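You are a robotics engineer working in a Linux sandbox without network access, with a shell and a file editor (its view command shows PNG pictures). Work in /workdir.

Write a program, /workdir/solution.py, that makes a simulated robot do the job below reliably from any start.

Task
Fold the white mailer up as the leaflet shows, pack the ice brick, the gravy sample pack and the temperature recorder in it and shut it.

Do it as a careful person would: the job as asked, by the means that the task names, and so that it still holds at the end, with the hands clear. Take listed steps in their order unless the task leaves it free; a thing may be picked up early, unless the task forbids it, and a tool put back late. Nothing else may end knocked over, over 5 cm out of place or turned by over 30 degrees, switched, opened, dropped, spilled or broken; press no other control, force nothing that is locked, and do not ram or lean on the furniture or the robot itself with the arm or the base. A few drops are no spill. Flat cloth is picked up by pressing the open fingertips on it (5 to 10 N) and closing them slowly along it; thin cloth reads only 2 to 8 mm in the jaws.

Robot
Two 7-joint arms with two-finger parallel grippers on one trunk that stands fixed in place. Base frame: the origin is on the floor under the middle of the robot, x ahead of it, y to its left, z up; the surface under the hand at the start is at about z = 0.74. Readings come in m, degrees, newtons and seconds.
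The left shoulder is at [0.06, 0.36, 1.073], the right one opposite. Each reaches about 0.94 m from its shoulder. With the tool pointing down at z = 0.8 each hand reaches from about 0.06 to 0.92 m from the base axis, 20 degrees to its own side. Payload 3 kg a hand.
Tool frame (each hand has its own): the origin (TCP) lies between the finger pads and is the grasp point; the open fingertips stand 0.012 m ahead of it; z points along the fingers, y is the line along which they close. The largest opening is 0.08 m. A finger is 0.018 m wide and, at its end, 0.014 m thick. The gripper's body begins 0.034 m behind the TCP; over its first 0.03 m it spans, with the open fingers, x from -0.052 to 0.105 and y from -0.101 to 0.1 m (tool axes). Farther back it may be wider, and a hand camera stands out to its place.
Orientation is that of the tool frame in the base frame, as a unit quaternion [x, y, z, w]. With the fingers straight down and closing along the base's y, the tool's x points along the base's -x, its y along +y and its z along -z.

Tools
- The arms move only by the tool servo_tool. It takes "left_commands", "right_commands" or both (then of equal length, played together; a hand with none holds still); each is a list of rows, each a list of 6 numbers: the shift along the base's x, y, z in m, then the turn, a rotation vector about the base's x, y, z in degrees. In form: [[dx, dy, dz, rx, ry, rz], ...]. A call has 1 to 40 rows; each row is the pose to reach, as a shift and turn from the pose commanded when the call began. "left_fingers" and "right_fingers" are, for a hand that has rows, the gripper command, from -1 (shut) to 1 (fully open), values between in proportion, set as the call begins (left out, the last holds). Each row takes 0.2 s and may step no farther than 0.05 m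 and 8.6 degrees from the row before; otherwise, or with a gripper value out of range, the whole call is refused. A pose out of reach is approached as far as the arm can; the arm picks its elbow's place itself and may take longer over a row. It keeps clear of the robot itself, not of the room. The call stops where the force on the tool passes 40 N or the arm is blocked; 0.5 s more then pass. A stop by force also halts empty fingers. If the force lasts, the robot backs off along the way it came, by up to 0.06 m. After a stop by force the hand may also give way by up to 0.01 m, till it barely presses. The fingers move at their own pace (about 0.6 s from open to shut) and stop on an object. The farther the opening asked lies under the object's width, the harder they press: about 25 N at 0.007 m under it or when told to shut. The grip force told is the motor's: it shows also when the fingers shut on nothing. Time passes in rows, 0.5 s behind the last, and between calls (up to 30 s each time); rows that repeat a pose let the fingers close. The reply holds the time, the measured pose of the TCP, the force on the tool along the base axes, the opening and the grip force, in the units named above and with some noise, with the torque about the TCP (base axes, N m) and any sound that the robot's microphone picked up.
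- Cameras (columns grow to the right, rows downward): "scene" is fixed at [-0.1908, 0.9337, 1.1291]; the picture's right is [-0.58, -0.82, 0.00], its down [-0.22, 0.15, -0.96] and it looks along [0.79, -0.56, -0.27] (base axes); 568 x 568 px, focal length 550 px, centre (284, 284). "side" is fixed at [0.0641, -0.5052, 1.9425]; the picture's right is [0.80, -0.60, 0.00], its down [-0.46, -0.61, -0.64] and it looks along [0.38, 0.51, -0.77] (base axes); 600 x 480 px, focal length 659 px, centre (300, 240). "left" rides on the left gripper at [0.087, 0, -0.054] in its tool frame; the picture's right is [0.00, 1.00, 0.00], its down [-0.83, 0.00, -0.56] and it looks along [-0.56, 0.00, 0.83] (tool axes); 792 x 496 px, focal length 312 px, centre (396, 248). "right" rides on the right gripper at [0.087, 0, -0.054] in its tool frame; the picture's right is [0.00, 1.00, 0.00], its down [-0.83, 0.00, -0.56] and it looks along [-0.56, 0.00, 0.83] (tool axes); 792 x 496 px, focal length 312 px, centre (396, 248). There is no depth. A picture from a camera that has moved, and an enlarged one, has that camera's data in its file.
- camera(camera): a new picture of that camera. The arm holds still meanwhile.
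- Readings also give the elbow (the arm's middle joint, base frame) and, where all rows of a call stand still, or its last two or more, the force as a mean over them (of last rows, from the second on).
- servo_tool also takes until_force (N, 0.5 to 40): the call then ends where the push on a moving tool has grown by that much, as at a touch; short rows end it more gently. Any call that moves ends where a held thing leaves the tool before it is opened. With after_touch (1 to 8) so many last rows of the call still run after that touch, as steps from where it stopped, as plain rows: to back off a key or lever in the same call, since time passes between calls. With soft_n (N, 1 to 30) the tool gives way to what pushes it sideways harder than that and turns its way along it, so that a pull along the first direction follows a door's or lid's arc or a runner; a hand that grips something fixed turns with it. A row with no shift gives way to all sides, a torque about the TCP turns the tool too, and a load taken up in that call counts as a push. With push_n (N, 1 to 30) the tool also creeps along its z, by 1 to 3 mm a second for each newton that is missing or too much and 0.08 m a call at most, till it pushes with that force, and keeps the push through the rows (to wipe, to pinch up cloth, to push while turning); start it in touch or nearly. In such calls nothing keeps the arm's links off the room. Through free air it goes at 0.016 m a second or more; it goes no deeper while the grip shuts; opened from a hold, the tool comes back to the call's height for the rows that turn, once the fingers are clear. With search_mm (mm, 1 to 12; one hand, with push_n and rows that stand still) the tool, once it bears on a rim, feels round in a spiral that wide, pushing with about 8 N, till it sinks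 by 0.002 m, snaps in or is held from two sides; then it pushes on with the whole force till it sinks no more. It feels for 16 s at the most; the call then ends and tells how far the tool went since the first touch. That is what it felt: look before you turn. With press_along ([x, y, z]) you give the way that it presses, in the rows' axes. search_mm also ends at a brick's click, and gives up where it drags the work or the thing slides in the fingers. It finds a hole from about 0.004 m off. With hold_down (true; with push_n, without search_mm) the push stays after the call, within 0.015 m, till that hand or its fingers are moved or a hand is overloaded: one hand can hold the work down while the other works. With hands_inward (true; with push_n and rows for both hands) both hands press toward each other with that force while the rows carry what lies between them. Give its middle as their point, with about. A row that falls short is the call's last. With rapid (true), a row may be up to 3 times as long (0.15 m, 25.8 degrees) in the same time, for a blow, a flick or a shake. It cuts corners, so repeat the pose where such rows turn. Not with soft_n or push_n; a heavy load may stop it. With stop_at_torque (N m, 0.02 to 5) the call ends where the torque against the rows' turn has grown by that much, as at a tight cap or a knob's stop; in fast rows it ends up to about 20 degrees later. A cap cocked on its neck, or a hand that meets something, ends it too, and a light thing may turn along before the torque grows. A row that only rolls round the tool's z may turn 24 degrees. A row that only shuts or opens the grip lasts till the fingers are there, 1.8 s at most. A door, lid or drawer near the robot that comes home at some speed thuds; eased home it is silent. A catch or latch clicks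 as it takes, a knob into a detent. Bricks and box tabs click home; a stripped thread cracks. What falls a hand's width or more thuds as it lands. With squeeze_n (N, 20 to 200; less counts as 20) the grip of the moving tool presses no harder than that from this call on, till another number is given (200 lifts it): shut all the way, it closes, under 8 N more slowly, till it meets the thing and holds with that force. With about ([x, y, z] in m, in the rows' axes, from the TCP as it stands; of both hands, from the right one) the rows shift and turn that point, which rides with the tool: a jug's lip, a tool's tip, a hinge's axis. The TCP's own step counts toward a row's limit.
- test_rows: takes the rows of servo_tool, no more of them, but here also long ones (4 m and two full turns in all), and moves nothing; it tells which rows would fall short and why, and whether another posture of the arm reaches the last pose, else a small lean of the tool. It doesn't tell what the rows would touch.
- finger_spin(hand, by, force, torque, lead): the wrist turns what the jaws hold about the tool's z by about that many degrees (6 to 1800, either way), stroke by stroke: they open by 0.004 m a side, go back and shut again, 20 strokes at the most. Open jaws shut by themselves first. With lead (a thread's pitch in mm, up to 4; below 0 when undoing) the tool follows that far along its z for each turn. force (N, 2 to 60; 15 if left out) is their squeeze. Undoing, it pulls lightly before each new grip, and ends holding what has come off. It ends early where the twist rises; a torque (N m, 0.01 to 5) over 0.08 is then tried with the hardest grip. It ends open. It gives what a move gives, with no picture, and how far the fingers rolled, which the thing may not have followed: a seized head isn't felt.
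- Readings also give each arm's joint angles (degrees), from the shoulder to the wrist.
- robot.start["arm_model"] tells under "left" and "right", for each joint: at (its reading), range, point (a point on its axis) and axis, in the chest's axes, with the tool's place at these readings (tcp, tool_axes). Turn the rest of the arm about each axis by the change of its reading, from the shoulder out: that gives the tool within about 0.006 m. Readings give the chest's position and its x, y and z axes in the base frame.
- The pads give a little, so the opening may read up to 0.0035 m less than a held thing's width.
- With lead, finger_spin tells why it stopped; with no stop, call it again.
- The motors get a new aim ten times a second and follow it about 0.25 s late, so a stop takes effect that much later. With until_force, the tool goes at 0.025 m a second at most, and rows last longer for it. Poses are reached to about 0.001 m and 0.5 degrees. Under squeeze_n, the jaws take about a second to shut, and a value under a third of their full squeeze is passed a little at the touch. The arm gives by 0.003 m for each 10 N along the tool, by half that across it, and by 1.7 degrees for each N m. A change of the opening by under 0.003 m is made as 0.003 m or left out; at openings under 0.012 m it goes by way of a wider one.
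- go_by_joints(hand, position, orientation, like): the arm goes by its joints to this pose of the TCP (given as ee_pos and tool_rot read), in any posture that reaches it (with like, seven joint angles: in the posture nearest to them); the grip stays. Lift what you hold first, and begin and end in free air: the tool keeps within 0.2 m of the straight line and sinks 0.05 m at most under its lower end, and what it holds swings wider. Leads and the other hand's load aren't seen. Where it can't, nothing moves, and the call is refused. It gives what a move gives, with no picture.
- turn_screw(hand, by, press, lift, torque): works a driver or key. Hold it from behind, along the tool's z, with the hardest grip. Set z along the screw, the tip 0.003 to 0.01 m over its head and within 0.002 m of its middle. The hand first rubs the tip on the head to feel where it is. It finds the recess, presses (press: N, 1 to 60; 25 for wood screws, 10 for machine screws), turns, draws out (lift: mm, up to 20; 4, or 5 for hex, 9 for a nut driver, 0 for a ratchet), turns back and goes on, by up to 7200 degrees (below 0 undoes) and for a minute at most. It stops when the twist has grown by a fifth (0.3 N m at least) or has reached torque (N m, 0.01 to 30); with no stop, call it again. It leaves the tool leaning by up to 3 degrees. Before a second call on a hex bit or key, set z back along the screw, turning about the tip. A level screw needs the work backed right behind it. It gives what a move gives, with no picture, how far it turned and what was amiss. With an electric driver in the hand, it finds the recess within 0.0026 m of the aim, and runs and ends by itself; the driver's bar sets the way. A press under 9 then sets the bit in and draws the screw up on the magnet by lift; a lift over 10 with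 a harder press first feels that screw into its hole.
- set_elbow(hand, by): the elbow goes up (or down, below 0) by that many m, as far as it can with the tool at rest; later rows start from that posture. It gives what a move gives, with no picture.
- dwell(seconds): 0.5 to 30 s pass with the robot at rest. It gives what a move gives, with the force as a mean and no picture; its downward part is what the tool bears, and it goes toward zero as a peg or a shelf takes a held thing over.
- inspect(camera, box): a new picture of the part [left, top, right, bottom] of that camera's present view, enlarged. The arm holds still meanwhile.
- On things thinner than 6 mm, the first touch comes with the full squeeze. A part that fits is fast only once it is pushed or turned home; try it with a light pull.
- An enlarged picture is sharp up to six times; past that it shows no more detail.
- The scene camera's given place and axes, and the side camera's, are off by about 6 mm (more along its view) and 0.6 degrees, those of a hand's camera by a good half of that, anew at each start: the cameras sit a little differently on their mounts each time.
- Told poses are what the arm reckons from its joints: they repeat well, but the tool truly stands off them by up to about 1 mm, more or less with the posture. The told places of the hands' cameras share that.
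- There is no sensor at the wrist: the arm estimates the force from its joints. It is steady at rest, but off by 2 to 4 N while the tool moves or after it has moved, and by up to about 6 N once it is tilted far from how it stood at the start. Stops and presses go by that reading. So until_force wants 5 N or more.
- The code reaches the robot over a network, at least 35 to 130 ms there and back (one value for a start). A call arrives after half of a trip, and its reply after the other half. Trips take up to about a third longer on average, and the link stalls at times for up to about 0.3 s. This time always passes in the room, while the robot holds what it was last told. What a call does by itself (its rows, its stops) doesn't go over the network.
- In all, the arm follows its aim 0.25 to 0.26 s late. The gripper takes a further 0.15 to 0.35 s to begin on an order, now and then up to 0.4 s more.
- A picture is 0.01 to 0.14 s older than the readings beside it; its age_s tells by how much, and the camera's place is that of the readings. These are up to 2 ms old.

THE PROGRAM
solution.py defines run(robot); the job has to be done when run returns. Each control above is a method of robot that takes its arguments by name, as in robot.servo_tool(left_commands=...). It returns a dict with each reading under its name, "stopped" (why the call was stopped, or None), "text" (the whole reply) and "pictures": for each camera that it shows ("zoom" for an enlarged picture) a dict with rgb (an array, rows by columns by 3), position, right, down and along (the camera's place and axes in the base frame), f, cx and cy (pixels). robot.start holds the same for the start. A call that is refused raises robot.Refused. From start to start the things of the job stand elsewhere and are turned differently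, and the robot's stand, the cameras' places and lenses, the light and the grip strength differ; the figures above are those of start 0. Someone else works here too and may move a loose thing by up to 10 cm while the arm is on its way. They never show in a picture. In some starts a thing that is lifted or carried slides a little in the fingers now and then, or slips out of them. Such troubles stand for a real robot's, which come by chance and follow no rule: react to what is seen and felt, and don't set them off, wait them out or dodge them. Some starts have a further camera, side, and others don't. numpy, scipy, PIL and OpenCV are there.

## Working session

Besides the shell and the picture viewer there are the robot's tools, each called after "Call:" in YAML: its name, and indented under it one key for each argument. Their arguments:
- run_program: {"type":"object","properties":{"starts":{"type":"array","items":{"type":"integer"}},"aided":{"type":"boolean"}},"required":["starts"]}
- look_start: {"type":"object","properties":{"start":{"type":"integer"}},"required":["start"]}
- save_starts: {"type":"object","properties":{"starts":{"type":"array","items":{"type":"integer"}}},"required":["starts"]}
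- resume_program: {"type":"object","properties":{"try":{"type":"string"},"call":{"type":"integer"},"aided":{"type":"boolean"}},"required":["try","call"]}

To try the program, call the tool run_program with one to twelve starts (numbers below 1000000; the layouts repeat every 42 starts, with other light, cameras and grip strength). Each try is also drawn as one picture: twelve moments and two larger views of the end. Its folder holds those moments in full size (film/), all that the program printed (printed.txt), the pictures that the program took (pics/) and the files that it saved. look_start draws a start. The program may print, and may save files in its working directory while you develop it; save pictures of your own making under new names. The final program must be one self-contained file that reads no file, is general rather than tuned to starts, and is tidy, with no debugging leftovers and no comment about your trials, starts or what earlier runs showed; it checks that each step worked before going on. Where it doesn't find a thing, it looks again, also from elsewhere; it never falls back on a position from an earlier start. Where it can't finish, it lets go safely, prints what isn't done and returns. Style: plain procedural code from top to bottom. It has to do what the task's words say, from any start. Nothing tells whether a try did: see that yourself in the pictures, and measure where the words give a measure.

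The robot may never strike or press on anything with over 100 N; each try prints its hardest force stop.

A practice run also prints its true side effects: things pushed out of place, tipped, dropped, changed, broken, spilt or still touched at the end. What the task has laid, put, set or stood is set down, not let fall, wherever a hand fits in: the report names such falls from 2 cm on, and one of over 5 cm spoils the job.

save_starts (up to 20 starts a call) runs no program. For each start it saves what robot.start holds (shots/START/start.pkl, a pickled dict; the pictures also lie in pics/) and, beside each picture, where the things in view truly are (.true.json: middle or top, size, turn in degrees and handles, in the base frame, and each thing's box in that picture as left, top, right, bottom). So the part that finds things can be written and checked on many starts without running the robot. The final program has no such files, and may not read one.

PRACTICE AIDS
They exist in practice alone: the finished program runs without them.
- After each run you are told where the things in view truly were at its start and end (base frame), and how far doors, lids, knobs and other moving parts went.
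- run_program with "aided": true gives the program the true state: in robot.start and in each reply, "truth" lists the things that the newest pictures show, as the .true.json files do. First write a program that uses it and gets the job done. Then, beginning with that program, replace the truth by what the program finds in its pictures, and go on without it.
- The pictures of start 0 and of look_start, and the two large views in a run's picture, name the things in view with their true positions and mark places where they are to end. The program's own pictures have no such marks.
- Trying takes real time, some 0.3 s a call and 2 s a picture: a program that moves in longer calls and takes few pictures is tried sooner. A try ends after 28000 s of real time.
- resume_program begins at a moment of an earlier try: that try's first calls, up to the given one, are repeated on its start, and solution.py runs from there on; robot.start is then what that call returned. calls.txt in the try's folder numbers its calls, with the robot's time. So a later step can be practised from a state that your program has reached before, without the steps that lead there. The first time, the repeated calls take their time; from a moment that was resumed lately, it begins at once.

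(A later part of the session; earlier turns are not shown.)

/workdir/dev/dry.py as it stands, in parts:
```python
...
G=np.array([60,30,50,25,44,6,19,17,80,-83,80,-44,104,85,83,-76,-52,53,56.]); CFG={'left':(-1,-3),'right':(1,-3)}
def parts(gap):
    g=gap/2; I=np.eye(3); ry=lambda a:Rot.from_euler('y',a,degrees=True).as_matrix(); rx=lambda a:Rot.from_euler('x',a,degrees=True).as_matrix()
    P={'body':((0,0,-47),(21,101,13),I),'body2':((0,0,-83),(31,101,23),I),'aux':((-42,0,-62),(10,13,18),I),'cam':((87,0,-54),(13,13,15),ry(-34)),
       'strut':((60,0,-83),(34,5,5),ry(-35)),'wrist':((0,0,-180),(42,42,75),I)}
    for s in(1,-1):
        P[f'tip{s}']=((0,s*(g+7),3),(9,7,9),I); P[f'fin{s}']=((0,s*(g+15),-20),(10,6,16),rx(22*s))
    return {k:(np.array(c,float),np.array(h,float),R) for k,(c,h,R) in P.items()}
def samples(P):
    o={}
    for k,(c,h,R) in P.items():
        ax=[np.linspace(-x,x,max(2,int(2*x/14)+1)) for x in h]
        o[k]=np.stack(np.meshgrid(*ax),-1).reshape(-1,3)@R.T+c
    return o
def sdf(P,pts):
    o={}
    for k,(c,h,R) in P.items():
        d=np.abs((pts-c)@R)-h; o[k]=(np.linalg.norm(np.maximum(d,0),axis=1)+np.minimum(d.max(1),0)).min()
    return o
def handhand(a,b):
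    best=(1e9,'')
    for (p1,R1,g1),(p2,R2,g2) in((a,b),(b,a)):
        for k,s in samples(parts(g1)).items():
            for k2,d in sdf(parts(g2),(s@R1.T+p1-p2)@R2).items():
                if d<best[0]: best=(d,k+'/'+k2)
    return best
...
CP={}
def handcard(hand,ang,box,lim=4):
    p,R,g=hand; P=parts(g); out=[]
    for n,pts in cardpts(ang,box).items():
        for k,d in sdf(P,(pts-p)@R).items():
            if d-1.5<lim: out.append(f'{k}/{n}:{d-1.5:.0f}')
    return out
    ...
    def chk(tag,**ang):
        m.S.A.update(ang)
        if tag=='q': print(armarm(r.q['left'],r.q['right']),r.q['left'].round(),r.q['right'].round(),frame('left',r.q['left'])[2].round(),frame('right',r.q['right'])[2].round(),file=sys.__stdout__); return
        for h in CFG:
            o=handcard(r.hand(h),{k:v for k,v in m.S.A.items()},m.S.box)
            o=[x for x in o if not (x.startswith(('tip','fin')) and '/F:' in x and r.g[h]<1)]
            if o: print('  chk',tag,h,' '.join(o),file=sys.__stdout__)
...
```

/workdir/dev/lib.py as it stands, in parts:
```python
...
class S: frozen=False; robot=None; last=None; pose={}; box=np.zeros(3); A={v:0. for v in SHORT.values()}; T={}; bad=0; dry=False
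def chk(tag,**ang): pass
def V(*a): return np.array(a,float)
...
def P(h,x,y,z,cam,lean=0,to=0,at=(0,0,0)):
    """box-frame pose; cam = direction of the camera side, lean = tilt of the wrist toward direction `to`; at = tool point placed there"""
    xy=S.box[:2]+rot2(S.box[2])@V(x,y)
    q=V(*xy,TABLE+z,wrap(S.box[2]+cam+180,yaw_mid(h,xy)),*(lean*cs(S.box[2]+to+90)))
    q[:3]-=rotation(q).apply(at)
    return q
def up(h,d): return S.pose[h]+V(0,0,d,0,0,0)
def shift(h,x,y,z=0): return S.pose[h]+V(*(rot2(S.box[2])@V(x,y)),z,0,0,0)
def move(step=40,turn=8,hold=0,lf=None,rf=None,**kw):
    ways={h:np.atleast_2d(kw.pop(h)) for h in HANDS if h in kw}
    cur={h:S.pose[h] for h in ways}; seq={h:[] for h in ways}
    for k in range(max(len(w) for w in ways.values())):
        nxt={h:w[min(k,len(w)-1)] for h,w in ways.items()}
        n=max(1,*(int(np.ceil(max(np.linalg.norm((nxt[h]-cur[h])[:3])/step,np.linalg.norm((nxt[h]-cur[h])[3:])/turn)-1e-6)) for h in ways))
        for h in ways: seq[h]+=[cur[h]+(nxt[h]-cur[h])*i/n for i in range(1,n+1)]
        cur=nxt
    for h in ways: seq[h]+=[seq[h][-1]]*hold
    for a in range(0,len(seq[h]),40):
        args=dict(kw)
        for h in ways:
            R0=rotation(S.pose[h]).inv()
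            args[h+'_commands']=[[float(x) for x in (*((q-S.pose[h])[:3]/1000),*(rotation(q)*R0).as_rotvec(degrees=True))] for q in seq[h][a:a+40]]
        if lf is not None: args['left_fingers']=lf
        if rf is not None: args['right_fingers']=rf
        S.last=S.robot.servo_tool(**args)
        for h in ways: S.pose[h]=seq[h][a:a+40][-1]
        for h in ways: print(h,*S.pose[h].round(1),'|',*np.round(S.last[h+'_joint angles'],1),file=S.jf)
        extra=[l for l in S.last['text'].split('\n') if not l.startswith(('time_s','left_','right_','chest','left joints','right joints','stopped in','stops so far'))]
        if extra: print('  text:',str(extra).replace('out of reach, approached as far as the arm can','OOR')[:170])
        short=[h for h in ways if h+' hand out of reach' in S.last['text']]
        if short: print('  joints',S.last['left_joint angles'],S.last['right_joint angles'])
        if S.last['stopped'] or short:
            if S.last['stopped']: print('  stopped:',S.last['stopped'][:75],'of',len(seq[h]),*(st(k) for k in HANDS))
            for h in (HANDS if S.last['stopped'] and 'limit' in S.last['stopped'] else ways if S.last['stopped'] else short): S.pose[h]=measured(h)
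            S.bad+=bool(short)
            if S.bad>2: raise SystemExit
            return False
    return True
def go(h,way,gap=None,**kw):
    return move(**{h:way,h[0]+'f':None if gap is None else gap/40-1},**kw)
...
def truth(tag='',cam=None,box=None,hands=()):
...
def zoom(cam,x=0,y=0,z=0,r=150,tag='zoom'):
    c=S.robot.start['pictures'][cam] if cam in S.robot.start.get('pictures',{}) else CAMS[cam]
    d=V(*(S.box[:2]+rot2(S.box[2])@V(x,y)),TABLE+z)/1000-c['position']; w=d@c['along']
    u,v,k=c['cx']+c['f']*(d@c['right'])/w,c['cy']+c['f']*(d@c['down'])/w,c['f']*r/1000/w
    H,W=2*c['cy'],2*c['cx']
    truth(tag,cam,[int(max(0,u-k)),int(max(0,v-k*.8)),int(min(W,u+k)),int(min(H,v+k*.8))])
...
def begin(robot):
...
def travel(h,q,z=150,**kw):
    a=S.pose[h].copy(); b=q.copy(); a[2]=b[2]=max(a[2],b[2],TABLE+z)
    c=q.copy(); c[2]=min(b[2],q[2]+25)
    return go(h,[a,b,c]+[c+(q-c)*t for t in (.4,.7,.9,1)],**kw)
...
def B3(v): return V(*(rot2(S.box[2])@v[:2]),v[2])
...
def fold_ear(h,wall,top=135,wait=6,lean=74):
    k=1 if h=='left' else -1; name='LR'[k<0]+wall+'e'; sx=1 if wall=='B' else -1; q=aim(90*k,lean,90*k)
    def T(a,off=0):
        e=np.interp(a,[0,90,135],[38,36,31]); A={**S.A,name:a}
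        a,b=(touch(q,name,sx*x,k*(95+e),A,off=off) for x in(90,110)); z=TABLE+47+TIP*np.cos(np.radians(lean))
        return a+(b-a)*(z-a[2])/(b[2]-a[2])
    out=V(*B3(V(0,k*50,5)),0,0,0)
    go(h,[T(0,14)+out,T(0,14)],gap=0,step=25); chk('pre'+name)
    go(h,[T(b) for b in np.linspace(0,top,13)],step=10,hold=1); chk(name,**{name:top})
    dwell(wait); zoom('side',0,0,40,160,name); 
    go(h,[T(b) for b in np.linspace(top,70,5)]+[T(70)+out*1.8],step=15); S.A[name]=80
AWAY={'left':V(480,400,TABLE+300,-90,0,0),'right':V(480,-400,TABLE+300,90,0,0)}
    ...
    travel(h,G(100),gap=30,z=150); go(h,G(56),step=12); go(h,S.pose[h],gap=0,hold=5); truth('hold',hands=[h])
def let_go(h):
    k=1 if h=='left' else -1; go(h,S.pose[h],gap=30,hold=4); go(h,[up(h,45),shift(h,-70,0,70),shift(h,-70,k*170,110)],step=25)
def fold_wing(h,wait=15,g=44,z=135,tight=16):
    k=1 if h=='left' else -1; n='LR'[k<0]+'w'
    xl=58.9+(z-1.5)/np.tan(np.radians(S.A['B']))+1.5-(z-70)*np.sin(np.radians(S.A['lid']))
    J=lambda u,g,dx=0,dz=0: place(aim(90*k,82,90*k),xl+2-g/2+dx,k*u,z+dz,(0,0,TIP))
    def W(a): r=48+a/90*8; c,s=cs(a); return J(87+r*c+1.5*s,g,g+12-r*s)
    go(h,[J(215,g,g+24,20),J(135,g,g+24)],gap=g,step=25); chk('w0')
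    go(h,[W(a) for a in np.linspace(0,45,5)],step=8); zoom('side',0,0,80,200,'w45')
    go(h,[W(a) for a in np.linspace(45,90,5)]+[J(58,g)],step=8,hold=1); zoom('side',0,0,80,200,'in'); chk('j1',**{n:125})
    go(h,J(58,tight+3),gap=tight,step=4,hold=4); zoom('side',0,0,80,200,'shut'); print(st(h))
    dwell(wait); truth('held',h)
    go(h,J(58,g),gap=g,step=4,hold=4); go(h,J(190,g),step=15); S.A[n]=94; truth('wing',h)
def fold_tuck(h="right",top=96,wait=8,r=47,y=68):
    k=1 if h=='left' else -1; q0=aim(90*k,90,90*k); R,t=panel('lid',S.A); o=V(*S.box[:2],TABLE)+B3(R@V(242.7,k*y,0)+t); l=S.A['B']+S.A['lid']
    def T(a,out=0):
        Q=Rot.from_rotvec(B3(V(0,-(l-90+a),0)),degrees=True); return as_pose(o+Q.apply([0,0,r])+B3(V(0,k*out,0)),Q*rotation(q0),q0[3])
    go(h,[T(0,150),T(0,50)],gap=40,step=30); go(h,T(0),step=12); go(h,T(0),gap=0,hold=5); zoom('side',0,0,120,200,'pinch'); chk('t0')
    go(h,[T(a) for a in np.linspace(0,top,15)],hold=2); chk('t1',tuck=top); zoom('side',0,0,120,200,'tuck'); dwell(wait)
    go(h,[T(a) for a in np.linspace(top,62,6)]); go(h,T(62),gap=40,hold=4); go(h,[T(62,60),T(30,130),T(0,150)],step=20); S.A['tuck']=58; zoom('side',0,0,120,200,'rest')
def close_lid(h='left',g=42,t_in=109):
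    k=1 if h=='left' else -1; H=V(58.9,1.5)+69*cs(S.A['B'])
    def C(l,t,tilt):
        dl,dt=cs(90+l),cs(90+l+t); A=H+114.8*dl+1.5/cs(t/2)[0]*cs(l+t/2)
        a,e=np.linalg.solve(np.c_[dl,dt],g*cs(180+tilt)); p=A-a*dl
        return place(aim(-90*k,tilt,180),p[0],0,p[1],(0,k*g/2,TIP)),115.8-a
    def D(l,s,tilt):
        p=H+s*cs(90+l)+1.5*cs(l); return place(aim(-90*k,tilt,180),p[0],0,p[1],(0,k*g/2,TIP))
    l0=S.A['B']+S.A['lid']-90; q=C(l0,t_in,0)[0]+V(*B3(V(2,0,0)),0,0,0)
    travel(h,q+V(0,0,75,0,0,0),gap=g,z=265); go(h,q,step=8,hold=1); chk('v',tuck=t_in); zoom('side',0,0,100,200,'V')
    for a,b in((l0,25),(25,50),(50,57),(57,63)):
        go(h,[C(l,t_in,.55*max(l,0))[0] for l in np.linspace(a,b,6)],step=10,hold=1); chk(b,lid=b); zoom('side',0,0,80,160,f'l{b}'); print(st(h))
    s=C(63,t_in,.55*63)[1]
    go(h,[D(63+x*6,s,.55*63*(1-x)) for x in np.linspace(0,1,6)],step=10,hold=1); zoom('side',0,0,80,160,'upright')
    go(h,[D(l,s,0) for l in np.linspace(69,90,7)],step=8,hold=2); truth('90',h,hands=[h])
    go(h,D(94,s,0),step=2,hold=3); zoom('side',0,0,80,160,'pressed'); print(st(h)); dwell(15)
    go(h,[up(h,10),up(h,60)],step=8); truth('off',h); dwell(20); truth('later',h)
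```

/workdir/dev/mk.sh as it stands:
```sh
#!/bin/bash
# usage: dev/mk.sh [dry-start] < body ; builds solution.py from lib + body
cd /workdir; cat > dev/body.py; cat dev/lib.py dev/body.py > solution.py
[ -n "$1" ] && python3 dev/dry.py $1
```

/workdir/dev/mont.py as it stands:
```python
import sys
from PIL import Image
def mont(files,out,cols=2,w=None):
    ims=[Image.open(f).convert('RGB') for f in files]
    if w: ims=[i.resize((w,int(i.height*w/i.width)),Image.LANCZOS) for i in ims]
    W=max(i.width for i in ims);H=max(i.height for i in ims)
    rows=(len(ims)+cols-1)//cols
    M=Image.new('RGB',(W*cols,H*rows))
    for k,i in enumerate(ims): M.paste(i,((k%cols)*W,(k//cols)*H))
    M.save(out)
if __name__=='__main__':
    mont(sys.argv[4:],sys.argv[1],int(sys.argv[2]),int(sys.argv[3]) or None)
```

View /workdir/pics/a.png

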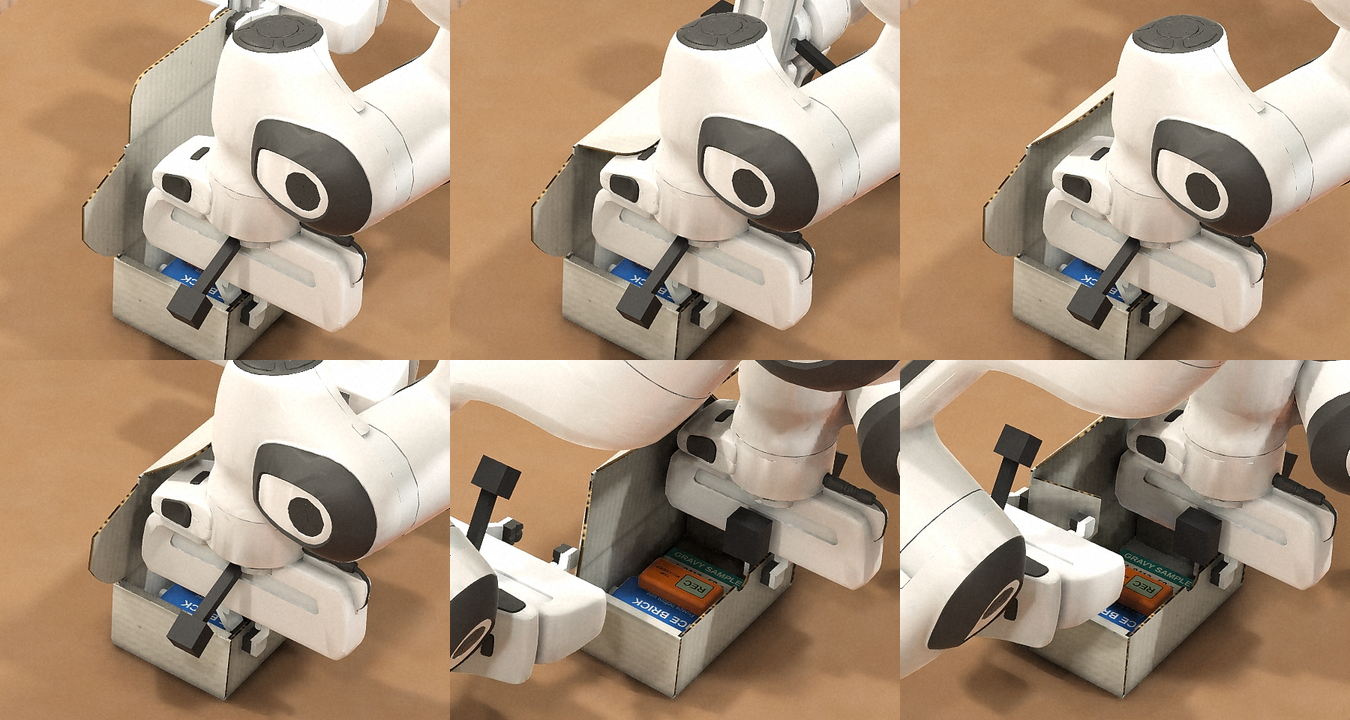

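```bash
cd /workdir && python3 - <<'EOF'
s=open('/workdir/dev/lib.py').read()
s=s.replace('''def let_go(h):''','''def hold_side(h,x=-42):
    k=1 if h=='left' else -1; G=lambda z: P(h,x,95*k,z,180)
    travel(h,G(100),gap=30,z=130); go(h,G(56),step=12); go(h,S.pose[h],gap=0,hold=5); truth('hold',hands=[h])
def let_go(h):''')
s=s.replace("go(h,[up(h,45),shift(h,-70,0,70),shift(h,-70,k*170,110)],step=25)","go(h,[up(h,45),shift(h,-40,k*40,60),shift(h,-40,k*170,110)],step=25)")
s=s.replace("travel(h,q+V(0,0,75,0,0,0),gap=g,z=265); go(h,q,step=8,hold=1)","travel(h,q+V(*B3(V(10,0,75)),0,0,0),gap=g,z=265); go(h,[q+V(*B3(V(8,0,50)),0,0,0),q+V(0,0,20,0,0,0),q],step=8,hold=1)")
a=s.index('def close_lid'); s=s[:a]+s[a:].replace("zoom('side',","zoom('scene',")
open('/workdir/dev/lib.py','w').write(s)
d=open('/workdir/dev/dry.py').read()
d=d.replace("def parts(gap):","def parts(gap,k=0):").replace("    for s in(1,-1):\n        P[f'tip","    if k: P['bulge']=((0,k*55,-140),(26,33,27),I)\n    for s in(1,-1):\n        P[f'tip")
d=d.replace("for (p1,R1,g1),(p2,R2,g2) in((a,b),(b,a)):","for (p1,R1,g1),(p2,R2,g2),sg in((a,b,1),(b,a,-1)):").replace("samples(parts(g1))","samples(parts(g1,sg))").replace("sdf(parts(g2),","sdf(parts(g2,-sg),")
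d=d.replace("def handcard(hand,ang,box,lim=4):\n    p,R,g=hand; P=parts(g)","def handcard(hand,ang,box,lim=4,k=0):\n    p,R,g=hand; P=parts(g,k)").replace("m.S.A.items()},m.S.box)","m.S.A.items()},m.S.box,k=1 if h=='left' else -1)")
open('/workdir/dev/dry.py','w').write(d)
EOF
cat > dev/show.sh <<'EOF'
#!/bin/bash
cd /workdir; d=$(ls -d runs/*|tail -1); echo $d; cat $d/log.txt | sed -E "s/ (${1:-xx})=-?[0-9]+//g; s/ tilt0//"; tail -1 $d/calls.txt
EOF
chmod +x dev/show.sh
dev/mk.sh 3 <<'EOF'
def run(robot):
    begin(robot); L,R=HANDS; S.frozen=True; S.box=V(551,79,-1); S.A.update(F=89,B=89.4,Lo=90,Lt=90,Li=90,Ro=90,Rt=90,Ri=90,LFe=90,LBe=90,RFe=90,RBe=90)
    if S.dry: move(**AWAY)
    go(L,V(380,480,TABLE+250,0,0,0))
    fold_tuck(R,top=98)
    hold_side(L); chk('hold')
    fold_wing(R)
    let_go(L); go(R,[shift(R,-60,-40,40),P(R,-60,-190,130,180)]); hold_side(R); chk('hold')
    fold_wing(L)
    go(L,[shift(L,0,60,60),V(300,450,TABLE+420,0,0,0)]); let_go(R)
    close_lid(R)
    go(R,[up(R,60),AWAY[R]]); zoom('scene',0,0,40,120,'end')
EOF
```

```text
  chk t0 right tip1/tuck:-2 fin1/tuck:2 tip-1/tuck:-1 fin-1/tuck:2
  chk t1 right tip1/tuck:-1 fin1/tuck:2 tip-1/tuck:-2 fin-1/tuck:2 body2/Rw:2 aux/Rw:1
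  chk hold left tip1/Lo:-5 fin1/Lo:-1 tip-1/Lo:2 fin1/Lt:1 fin-1/Lt:1 tip1/Li:2 tip-1/Li:-5 fin-1/Li:-1 tip1/LFe:-2 fin1/LFe:2 tip-1/LFe:-2 fin-1/LFe:2
  chk w0 left tip1/Lo:-5 fin1/Lo:-1 tip-1/Lo:2 fin1/Lt:1 fin-1/Lt:1 tip1/Li:2 tip-1/Li:-5 fin-1/Li:-1 tip1/LFe:-2 fin1/LFe:2 tip-1/LFe:-2 fin-1/LFe:2
  chk j1 left tip1/Lo:-5 fin1/Lo:-1 tip-1/Lo:2 fin1/Lt:1 fin-1/Lt:1 tip1/Li:2 tip-1/Li:-5 fin-1/Li:-1 tip1/LFe:-2 fin1/LFe:2 tip-1/LFe:-2 fin-1/LFe:2
  chk j1 right tip1/lid:2 tip-1/Rw:-1
  chk hold right tip1/Ro:2 tip-1/Ro:-5 fin-1/Ro:-1 fin1/Rt:1 fin-1/Rt:1 tip1/Ri:-5 fin1/Ri:-1 tip-1/Ri:2 tip1/RFe:-2 fin1/RFe:2 tip-1/RFe:-1 fin-1/RFe:2 aux/Rw:-3 wrist/Rw:0
  chk w0 right tip1/Ro:2 tip-1/Ro:-5 fin-1/Ro:-1 fin1/Rt:1 fin-1/Rt:1 tip1/Ri:-5 fin1/Ri:-1 tip-1/Ri:2 tip1/RFe:-2 fin1/RFe:2 tip-1/RFe:-1 fin-1/RFe:2 aux/Rw:-3 wrist/Rw:0
  chk j1 left tip-1/lid:2 tip1/Lw:-1
  chk j1 right tip1/Ro:2 tip-1/Ro:-5 fin-1/Ro:-1 fin1/Rt:1 fin-1/Rt:1 tip1/Ri:-5 fin1/Ri:-1 tip-1/Ri:2 tip1/RFe:-2 fin1/RFe:2 tip-1/RFe:-1 fin-1/RFe:2 aux/Rw:-3 wrist/Rw:0
  chk v right tip-1/lid:2 tip1/tuck:0 tip-1/tuck:2
  chk 25 right tip-1/lid:-0 tip1/tuck:0 tip-1/tuck:3
  chk 50 right tip-1/lid:0 tip1/tuck:1
  chk 57 right tip-1/lid:1 tip1/tuck:2
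  chk 63 right tip-1/lid:-0 tip1/tuck:2
!! close_lid(R) {'right j6': (10, 'row 0 [ 83.  36. -39. 122. -37.  10.  -0.]')}
dry done 44 calls
```

```bash
cd /workdir && python3 - <<'EOF'
s=open('/workdir/dev/lib.py').read()
s=s.replace('''G=lambda z: P(h,x,95*k,z,180)
    travel(h,G(100),gap=30,z=130); go(h,G(56),step=12);''','''G=lambda z,o=18: P(h,x,(95+o)*k,z,180)
    travel(h,G(100),gap=60,z=130); go(h,[G(56),G(56,0)],step=12);''')
s=s.replace("go(h,S.pose[h],gap=30,hold=4); go(h,[up(h,45),shift(h,-40,k*40,60),","go(h,S.pose[h],gap=60,hold=4); go(h,[shift(h,0,18*k),shift(h,0,18*k,45),shift(h,-40,k*60,60),")
open('/workdir/dev/lib.py','w').write(s)
EOF
cat dev/lib.py dev/body.py > solution.py
```

```text
(no output)
```

Call:
resume_program:
  try: "066_start3"
  call: 246
  aided: true

```text
start 3: the program ran to its end; ended at 735 s after 74 calls; force stops 9, the hardest at 56 N; side effects: none; picture: runs/069_start3/film.png
truly, at the start (base frame, m): white mailer middle [0.541, 0.143, 0.741], turned -26.0 degrees; ice brick middle [0.419, -0.265, 0.748], turned 35.0 degrees; white mailer inside top [0.543, 0.146, 0.743], turned -26.0 degrees; gravy sample pack middle [0.68, -0.27, 0.748], turned -150.0 degrees; temperature recorder middle [0.562, -0.197, 0.748], turned 64.0 degrees; white mailer right back ear middle [0.691, 0.173, 0.741], turned to 0.0 degrees (shut 90.0, open 0.0); white mailer back wall middle [0.582, 0.227, 0.741], turned to -0.0 degrees (shut 90.0, open 0.0); white mailer right lid wing middle [0.723, 0.261, 0.741], turned to 0.0 degrees (shut 90.0, open 0.0); white mailer right outer wall middle [0.661, 0.085, 0.741], turned to -0.0 degrees (shut 90.0, open 0.0); white mailer lid middle [0.622, 0.31, 0.741],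 turned to -0.0 degrees (shut 90.0, open 0.0); white mailer right wall top middle [0.695, 0.069, 0.741], turned to 0.0 degrees (shut 90.0, open 0.0); white mailer right inner wall middle [0.729, 0.052, 0.741], turned to 0.0 degrees (shut 90.0, open 0.0); white mailer right front ear middle [0.61, 0.007, 0.741], turned to -0.0 degrees (shut 90.0, open 0.0); white mailer left back ear middle [0.472, 0.279, 0.741], turned to 0.0 degrees (shut 90.0, open 0.0); white mailer front wall middle [0.501, 0.059, 0.741], turned to 0.0 degrees (shut 90.0, open 0.0); white mailer tuck flap middle [0.66, 0.389, 0.741], turned to -0.0 degrees (shut 90.0, open 0.0)
truly, at the end (base frame, m): white mailer middle [0.516, 0.015, 0.741], turned -68.0 degrees; ice brick middle [0.503, 0.055, 0.751], turned 17.0 degrees; white mailer inside top [0.52, 0.016, 0.743], turned -68.0 degrees; gravy sample pack middle [0.527, -0.003, 0.751], turned -159.0 degrees; temperature recorder middle [0.515, 0.031, 0.768], turned 17.0 degrees; white mailer right lid wing middle [0.583, -0.072, 0.863], turned to 43.9 degrees (shut 90.0, open 0.0); white mailer right wall top middle [0.552, -0.073, 0.81], turned to 94.0 degrees (shut 90.0, open 0.0); white mailer right front ear middle [0.522, -0.086, 0.775], turned to 89.5 degrees (shut 90.0, open 0.0); white mailer right outer wall middle [0.553, -0.076, 0.776], turned to 89.6 degrees (shut 90.0, open 0.0); white mailer right inner wall middle [0.551, -0.07, 0.776], turned to 85.4 degrees (shut 90.0, open 0.0); white mailer tuck flap middle [0.523, 0.018, 0.938], turned to 48.5 degrees (shut 90.0, open 0.0)
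truly, parts that move: white mailer right back ear turns from 90 (shut) to 0 (open) degrees: 0 at the start, 0 to 89.5 on the way, 89.5 at the end; white mailer back wall turns from 90 (shut) to 0 (open) degrees: -0 at the start, -0 to 91.1 on the way, 90.9 at the end; white mailer right lid wing turns from 90 (shut) to 0 (open) degrees: 0 at the start, -0.6 to 92.3 on the way, 43.9 at the end; white mailer right outer wall turns from 90 (shut) to 0 (open) degrees: -0 at the start, -0 to 89.7 on the way, 89.6 at the end; white mailer lid turns from 90 (shut) to 0 (open) degrees: -0 at the start, -0.1 to 23.1 on the way, 10.8 at the end; white mailer right wall top turns from 90 (shut) to 0 (open) degrees: 0 at the start, 0 to 95 on the way, 94 at the end; white mailer right inner wall turns from 90 (shut) to 0 (open) degrees: 0 at the start, 0 to 92.3 on the way, 85.4 at the end; white mailer right front ear turns from 90 (shut) to 0 (open) degrees: -0 at the start, -0 to 89.5 on the way, 89.5 at the end
```

```bash
cd /workdir && dev/show.sh 'Lt|Rt|Lo|Ro|Li|Ri|LFe|RFe|LBe|RBe|F'; d=$(ls -d runs/*|tail -1); python3 dev/mont.py pics/a.png 4 380 $(ls $d/pics/*_zoom.png | tail -8)
```

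```text
runs/069_start3
[begin]  M(551,79,1) th-1 B=89
[pinch]  d(-1,-0,1) th-1 B=89
[tuck]  d(32,1,3) th-1 tilt1 tuck=83 lid=12 B=91
[rest]  d(21,-1,1) th-2 tuck=48 B=91
  stopped: stopped in row 5 (left hand): the force on the tool passed its limit at 56  of 6 l box[-38.2 112.7  81.6] e[ 4.1 17.6 25.6] F[-0.5 -2.9  1.9] g60.0 r box[  59.8 -220.1  231.7] e[-0.2 -2.1 -0.6] F[0.7 1.1 0.4] g39.8
[hold]  d(18,13,2) th-4 B=91 tuck=48 l box[-38.2 112.2  83.3] e[ 0.  -0.5  1.7] F[ 0.6 -0.6  6.9] g5.3
[w45]  d(14,12,3) th-7 tilt1 Rw=33
[in]  d(24,18,6) th0 tilt3 Rw=92 lid=14
[shut]  d(25,19,6) th0 tilt3 Rw=92 lid=14
r box[ 52.7 -74.2 138.1] e[ 2.5 -3.8  1.3] F[ 2.1 -6.8  2.8] g17.7
[held]  d(25,19,6) th0 tilt3 Rw=92 lid=14
[wing]  d(20,16,1) th-3 Rw=54 B=91
  stopped: stopped in row 5 (right hand): the force on the tool passed its limit at 52 of 6 l box[-79.3 282.6 191.1] e[-1.2 -0.1 -0.5] F[-2.1 -0.7 -1.2] g59.8 r box[ -39.1 -107.6   82.9] e[  2.7 -12.6  26.9] F[-3.1  1.5  3.3] g59.6
[hold]  d(12,-3,1) th4 Rw=53 B=91 tuck=46 r box[ -38.1 -106.6   84.1] e[1.  1.  1.2] F[-1.2  4.1  4.2] g0.0
[w45]  d(-2,-0,1) th12 Lw=7 Rw=53 lid=4
[in]  d(-13,-46,1) th19 Lw=8 Rw=53 lid=6 B=91
[shut]  d(-8,-48,1) th16 Lw=9 Rw=53 lid=5 B=91
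l box[ 50.4  71.4 136.7] e[ 0.   0.9 -0.1] F[-3.9 -0.8  0.3] g15.6
[held]  d(-8,-48,1) th16 Lw=9 Rw=53 lid=5 B=91
[wing]  d(-15,-47,1) th20 Rw=53 B=91
[V]  d(-16,-89,2) th22 tuck=77 B=90 Rw=53
  stopped: stopped in row 6 (right hand): the force on the tool passed its limit at 50 of 7 l box[-258.1  367.1  420.5] e[-0.7  0.5  0.5] F[-0.6  0.4  0.6] g43.7 r box[ 12.5   1.1 200. ] e[16.8  0.8 36. ] F[-2.1  1.4  9.1] g42.1
[l25]  d(-16,-81,3) th21 tilt1 tuck=63 lid=15 B=90 Rw=53
r box[ 12.5   1.1 200. ] e[0. 0. 0.] F[-2.1  1.4  9.1] g42.1
  stopped: stopped in row 4 (right hand): the force on the tool passed its limit at 56 of 10 l box[-257.9  367.1  420.5] e[0.2 0.  0. ] F[-1.8 -0.5  0.1] g43.7 r box[  1.3   3.2 199.5] e[34.2  2.6 70.2] F[-1.9 -0.8  8.1] g42.1
[l50]  d(-18,-75,2) th21 tuck=62 lid=18 B=90 Rw=53
r box[  1.3   3.2 199.5] e[0. 0. 0.] F[-1.9 -0.8  8.1] g42.1
  stopped: stopped in row 4 (right hand): the force on the tool passed its limit at 50 of 14 l box[-257.8  367.1  420.5] e[0.1 0.  0. ] F[-0.3 -1.2 -1.7] g43.7 r box[ -7.8   4.4 199.8] e[30.1  3.8 81.5] F[-3.9 -2.8 11.7] g42.1
[l57]  d(-22,-71,2) th21 tuck=64 lid=20 B=90 Rw=52
r box[ -7.8   4.4 199.8] e[0. 0. 0.] F[-3.9 -2.8 11.7] g42.1
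  stopped: stopped in row 4 (right hand): the force on the tool passed its limit at 50 of 15 l box[-257.6  367.1  420.4] e[ 0.2  0.  -0.1] F[-1.2 -1.6 -1.8] g43.7 r box[-14.8   5.5 200.6] e[26.4  5.1 92.1] F[-2.7 -2.  10.6] g42.1
[l63]  d(-26,-69,2) th21 tuck=67 lid=22 B=90 Rw=52
r box[-14.8   5.5 200.6] e[0. 0. 0.] F[-2.7 -2.  10.6] g42.1
  stopped: stopped in row 4 (right hand): the force on the tool passed its limit at 49 of 16 l box[-257.2  366.7  420.3] e[ 0.4 -0.4 -0.1] F[-0.7 -1.6 -0.3] g43.7 r box[-19.    6.8 201.4] e[21.5  6.4 87.1] F[-1.9 -1.8 11.9] g42.1
[upright]  d(-28,-66,2) th21 tuck=68 lid=23 B=90 Rw=50
  stopped: stopped in row 5 (right hand): the force on the tool passed its limit at 50 of 20 l box[-257.6  367.2  420.3] e[-0.4  0.5  0. ] F[ 0.1 -3.  -1.5] g43.7 r box[-22.9   7.4 197.2] e[ 23.6   7.  112.6] F[-3.  -2.  11.8] g42.1
[90]  d(-32,-66,2) th22 tuck=68 lid=22 B=90 Rw=48 r box[-22.9   7.4 197.2] e[0. 0. 0.] F[-3.  -2.  11.8] g42.1
  stopped: stopped in row 13 (right hand): the force on the tool passed its limit at 4 of 64 l box[-257.8  367.1  420.4] e[-0.2 -0.1  0.1] F[ 0.  -0.7 -0.5] g43.7 r box[-25.8   7.8 194.7] e[12.5  5.  75.1] F[-1.8 -1.5  7.2] g39.1
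[pressed]  d(-33,-65,2) th22 tuck=66 lid=23 B=90 Rw=46
r box[-25.8   7.8 194.7] e[0. 0. 0.] F[-1.8 -1.5  7.2] g39.1
[off]  d(-34,-65,1) th22 tuck=48 lid=11 Rw=44 B=91
[later]  d(-34,-65,1) th22 tuck=48 lid=11 Rw=44 B=91
[end]  d(-34,-65,1) th22 Rw=44 tuck=48
320 735.1 s inspect
```

View /workdir/pics/a.png

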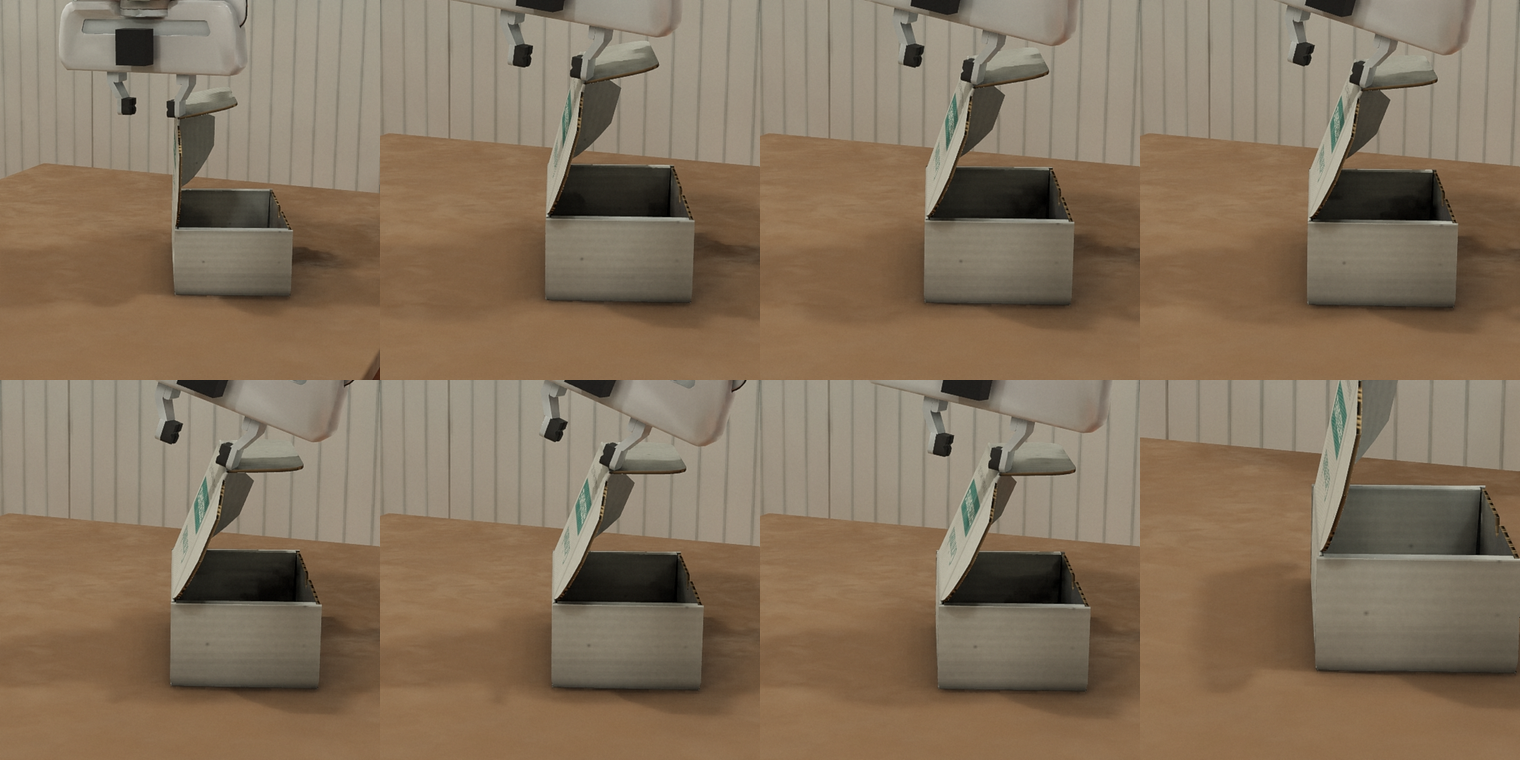

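```bash
cd /workdir && d=runs/069_start3; python3 dev/mont.py pics/a.png 3 480 $(ls $d/pics/*_zoom.png | tail -17 | head -3)
```

```text
(no output)
```

View /workdir/pics/a.png

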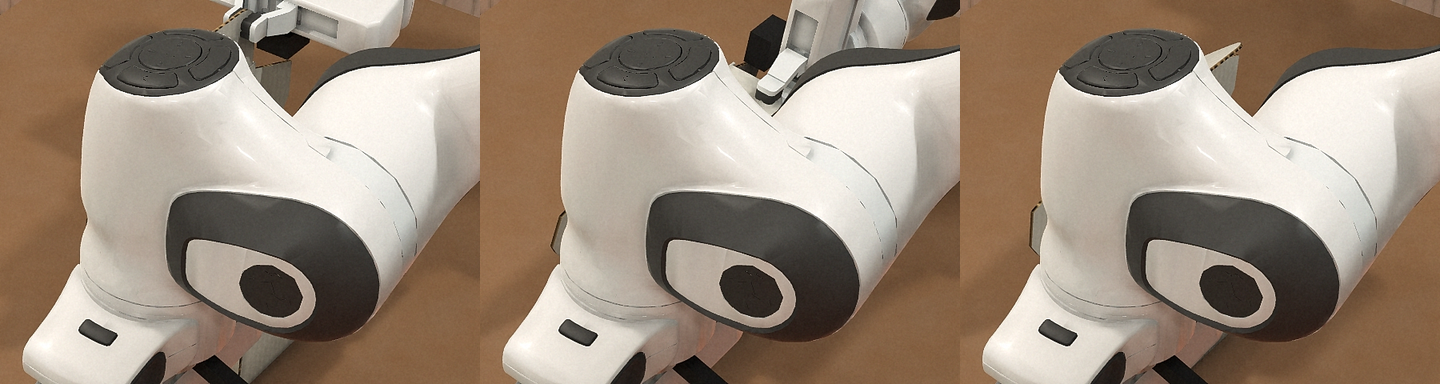

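```bash
cd /workdir && sed -i 's/S.bad+=bool(short)/S.bad+=bool(short)+3*(getattr(S,"strict",0) and "limit" in str(S.last["stopped"]))/' dev/lib.py && sed -i "s/def hold_side(h,x=-42)/def hold_side(h,x=-44)/" dev/lib.py && python3 - <<'EOF'
s=open('/workdir/dev/lib.py').read()
a=s.index('def fold_wing'); s=s[:a]+s[a:].replace("zoom('side',","zoom('scene',")
open('/workdir/dev/lib.py','w').write(s)
EOF
dev/mk.sh <<'EOF'
def run(robot):
    begin(robot); L,R=HANDS; S.frozen=True; S.strict=True; S.box=V(551,79,-1); S.A.update(F=89,B=89.4,Lo=90,Lt=90,Li=90,Ro=90,Rt=90,Ri=90,LFe=90,LBe=90,RFe=90,RBe=90)
    hold_side(L)
    fold_tuck(R,top=98); truth('',R,hands=[L,R])
    fold_wing(R)
    let_go(L); go(R,[shift(R,-60,-40,40),P(R,-60,-190,130,180)]); hold_side(R)
    fold_wing(L)
    go(L,[shift(L,0,60,60),V(300,450,TABLE+420,0,0,0)]); let_go(R); truth('free',R)
    close_lid(R)
    go(R,[up(R,60),AWAY[R]]); zoom('scene',0,0,40,120,'end')
EOF
```

```text
(no output)
```

Call:
resume_program:
  try: "066_start3"
  call: 246
  aided: true

```text
start 3: the program ran to its end; ended at 736 s after 75 calls; force stops 0; side effects: none; picture: runs/070_start3/film.png
truly, at the start (base frame, m): white mailer middle [0.541, 0.143, 0.741], turned -26.0 degrees; ice brick middle [0.419, -0.265, 0.748], turned 35.0 degrees; white mailer inside top [0.543, 0.146, 0.743], turned -26.0 degrees; gravy sample pack middle [0.68, -0.27, 0.748], turned -150.0 degrees; temperature recorder middle [0.562, -0.197, 0.748], turned 64.0 degrees; white mailer right back ear middle [0.691, 0.173, 0.741], turned to 0.0 degrees (shut 90.0, open 0.0); white mailer back wall middle [0.582, 0.227, 0.741], turned to -0.0 degrees (shut 90.0, open 0.0); white mailer right lid wing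 middle [0.723, 0.261, 0.741], turned to 0.0 degrees (shut 90.0, open 0.0); white mailer right outer wall middle [0.661, 0.085, 0.741], turned to -0.0 degrees (shut 90.0, open 0.0); white mailer lid middle [0.622, 0.31, 0.741], turned to -0.0 degrees (shut 90.0, open 0.0); white mailer right wall top middle [0.695, 0.069, 0.741], turned to 0.0 degrees (shut 90.0, open 0.0); white mailer right inner wall middle [0.729, 0.052, 0.741], turned to 0.0 degrees (shut 90.0, open 0.0); white mailer right front ear middle [0.61, 0.007, 0.741], turned to -0.0 degrees (shut 90.0, open 0.0); white mailer left back ear middle [0.472, 0.279, 0.741], turned to 0.0 degrees (shut 90.0, open 0.0); white mailer front wall middle [0.501, 0.059, 0.741], turned to 0.0 degrees (shut 90.0, open 0.0); white mailer tuck flap middle [0.66, 0.389, 0.741], turned to -0.0 degrees (shut 90.0, open 0.0)
truly, at the end (base frame, m): white mailer middle [0.563, 0.078, 0.741], turned -91.0 degrees; ice brick middle [0.564, 0.104, 0.751], turned 0.0 degrees; white mailer inside top [0.567, 0.077, 0.743], turned -91.0 degrees; gravy sample pack middle [0.563, 0.047, 0.751], turned 180.0 degrees; temperature recorder middle [0.564, 0.077, 0.768], turned 0.0 degrees
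truly, parts that move: white mailer right back ear turns from 90 (shut) to 0 (open) degrees: 0 at the start, 0 to 89.8 on the way, 89.5 at the end; white mailer back wall turns from 90 (shut) to 0 (open) degrees: -0 at the start, -0 to 91.1 on the way, 91.1 at the end; white mailer right lid wing turns from 90 (shut) to 0 (open) degrees: 0 at the start, 0 to 154.9 on the way, 92.4 at the end; white mailer right outer wall turns from 90 (shut) to 0 (open) degrees: -0 at the start, -0 to 90.2 on the way, 89.6 at the end; white mailer lid turns from 90 (shut) to 0 (open) degrees: -0 at the start, -1 to 87.2 on the way, 59 at the end; white mailer right wall top turns from 90 (shut) to 0 (open) degrees: 0 at the start, 0 to 87.5 on the way, 85.4 at the end; white mailer right inner wall turns from 90 (shut) to 0 (open) degrees: 0 at the start, 0 to 94 on the way, 94 at the end; white mailer right front ear turns from 90 (shut) to 0 (open) degrees: -0 at the start, -0 to 89.8 on the way, 89.5 at the end
```

```bash
cd /workdir && dev/show.sh 'Lt|Rt|Lo|Ro|Li|Ri|LFe|RFe|LBe|RBe|F'; d=$(ls -d runs/*|tail -1); python3 dev/mont.py pics/a.png 4 380 $(ls $d/pics/*_zoom.png | tail -8)
```

```text
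runs/070_start3
[begin]  M(551,79,1) th-1 B=89
[hold]  d(0,0,1) th-1 B=89 l box[-43.6  95.4  55.8] e[ 0.4  0.3 -0.2] F[-0.2 -1.4 -0.7] g9.2
[pinch]  d(-0,1,2) th-1 B=89
[tuck]  d(-0,1,1) th0 tuck=97
[rest]  d(-0,1,2) th0 B=89 tuck=57
[w45]  d(-1,1,3) th-1 tilt1 Rw=33
[in]  d(-0,1,2) th0 Rw=128 tuck=57
[shut]  d(-0,1,2) th0 Rw=155 tuck=56
r box[ 54.2 -71.6 136.7] e[ 0.4 -1.1 -0.1] F[-1.5  0.8  0.5] g15.6
[held]  d(-0,1,2) th0 Rw=155 tuck=56
[wing]  d(-0,1,2) th0 Rw=93 B=90
[hold]  d(0,-2,1) th-1 Rw=100 B=90 tuck=56 r box[-43.8 -96.3  55.5] e[ 0.2 -1.3 -0.5] F[0.3 0.  0.1] g9.4
[w45]  d(0,-2,3) th0 tilt1 Lw=35 Rw=102
[in]  d(1,-2,1) th-1 Lw=128 tuck=56 Rw=101
[shut]  d(1,-2,1) th-1 Lw=155 tuck=56 Rw=100
l box[ 53.5  70.1 136.8] e[-0.1 -0.3  0. ] F[-2.3 -1.9 -1.4] g16.1
[held]  d(1,-2,1) th-1 Lw=155 tuck=56 Rw=100
[wing]  d(1,-2,1) th-1 Rw=100 Lw=92 B=91
[free]  d(1,-2,1) th-1 Rw=93 tuck=56 B=91 Lw=92
[V]  d(1,-2,1) th-1 tuck=107 Lw=92 Rw=93 B=90
[l25]  d(1,-2,1) th-1 tuck=108 lid=23 Rw=93 Lw=92 B=91
r box[ -3.8  -1.5 165.1] e[ 0.  -1.5  1.1] F[-1.6  0.7  3.6] g42.6
[l50]  d(3,-2,1) th-1 tuck=105 lid=49 Lw=92 Rw=92 B=91
r box[-32.7  -1.  129.8] e[-0.4 -1.   0.5] F[-1.9  3.2  2.5] g43.0
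  stopped: stopped in row 7 (right hand): the held thing left the tool; the commanded  of 7 l box[-257.4  366.8  419.9] e[ 0.   0.2 -0.1] F[-1.3 -0.6 -1.5] g44.2 r box[-37.7  -1.1 118.8] e[-0.3 -1.1  0.5] F[0.5 0.8 1. ] g42.6
[l57]  d(6,-2,1) th-1 tuck=99 lid=57 Rw=92 Lw=92
r box[-37.7  -1.1 118.8] e[0. 0. 0.] F[0.5 0.8 1. ] g42.6
[l63]  d(12,-1,1) th-1 tuck=90 lid=64 Rw=92 Lw=92
r box[-40.6   0.1 109.5] e[0.  0.1 1. ] F[-1.   1.   0.3] g42.6
[upright]  d(12,-2,1) th-1 tuck=62 lid=70 Rw=92 Lw=92
[90]  d(12,-2,1) th-1 tuck=51 lid=86 Lw=92 Rw=92 r box[-45.4   0.1  88.4] e[0.5 0.1 3.8] F[-1.8  2.5  7.7] g42.1
[pressed]  d(12,-2,1) th-1 tuck=42 lid=87 Lw=92 Rw=92 B=91
r box[-45.2   0.4  87.1] e[0.6 0.4 8.3] F[-4.4 -0.7 15.6] g41.6
[off]  d(12,-1,1) th-1 tuck=50 lid=59 Lw=92 Rw=92 B=91
[later]  d(12,-1,1) th-1 tuck=50 lid=59 Rw=92 Lw=92 B=91
[end]  d(12,-1,1) th-1
321 736.1 s inspect
```

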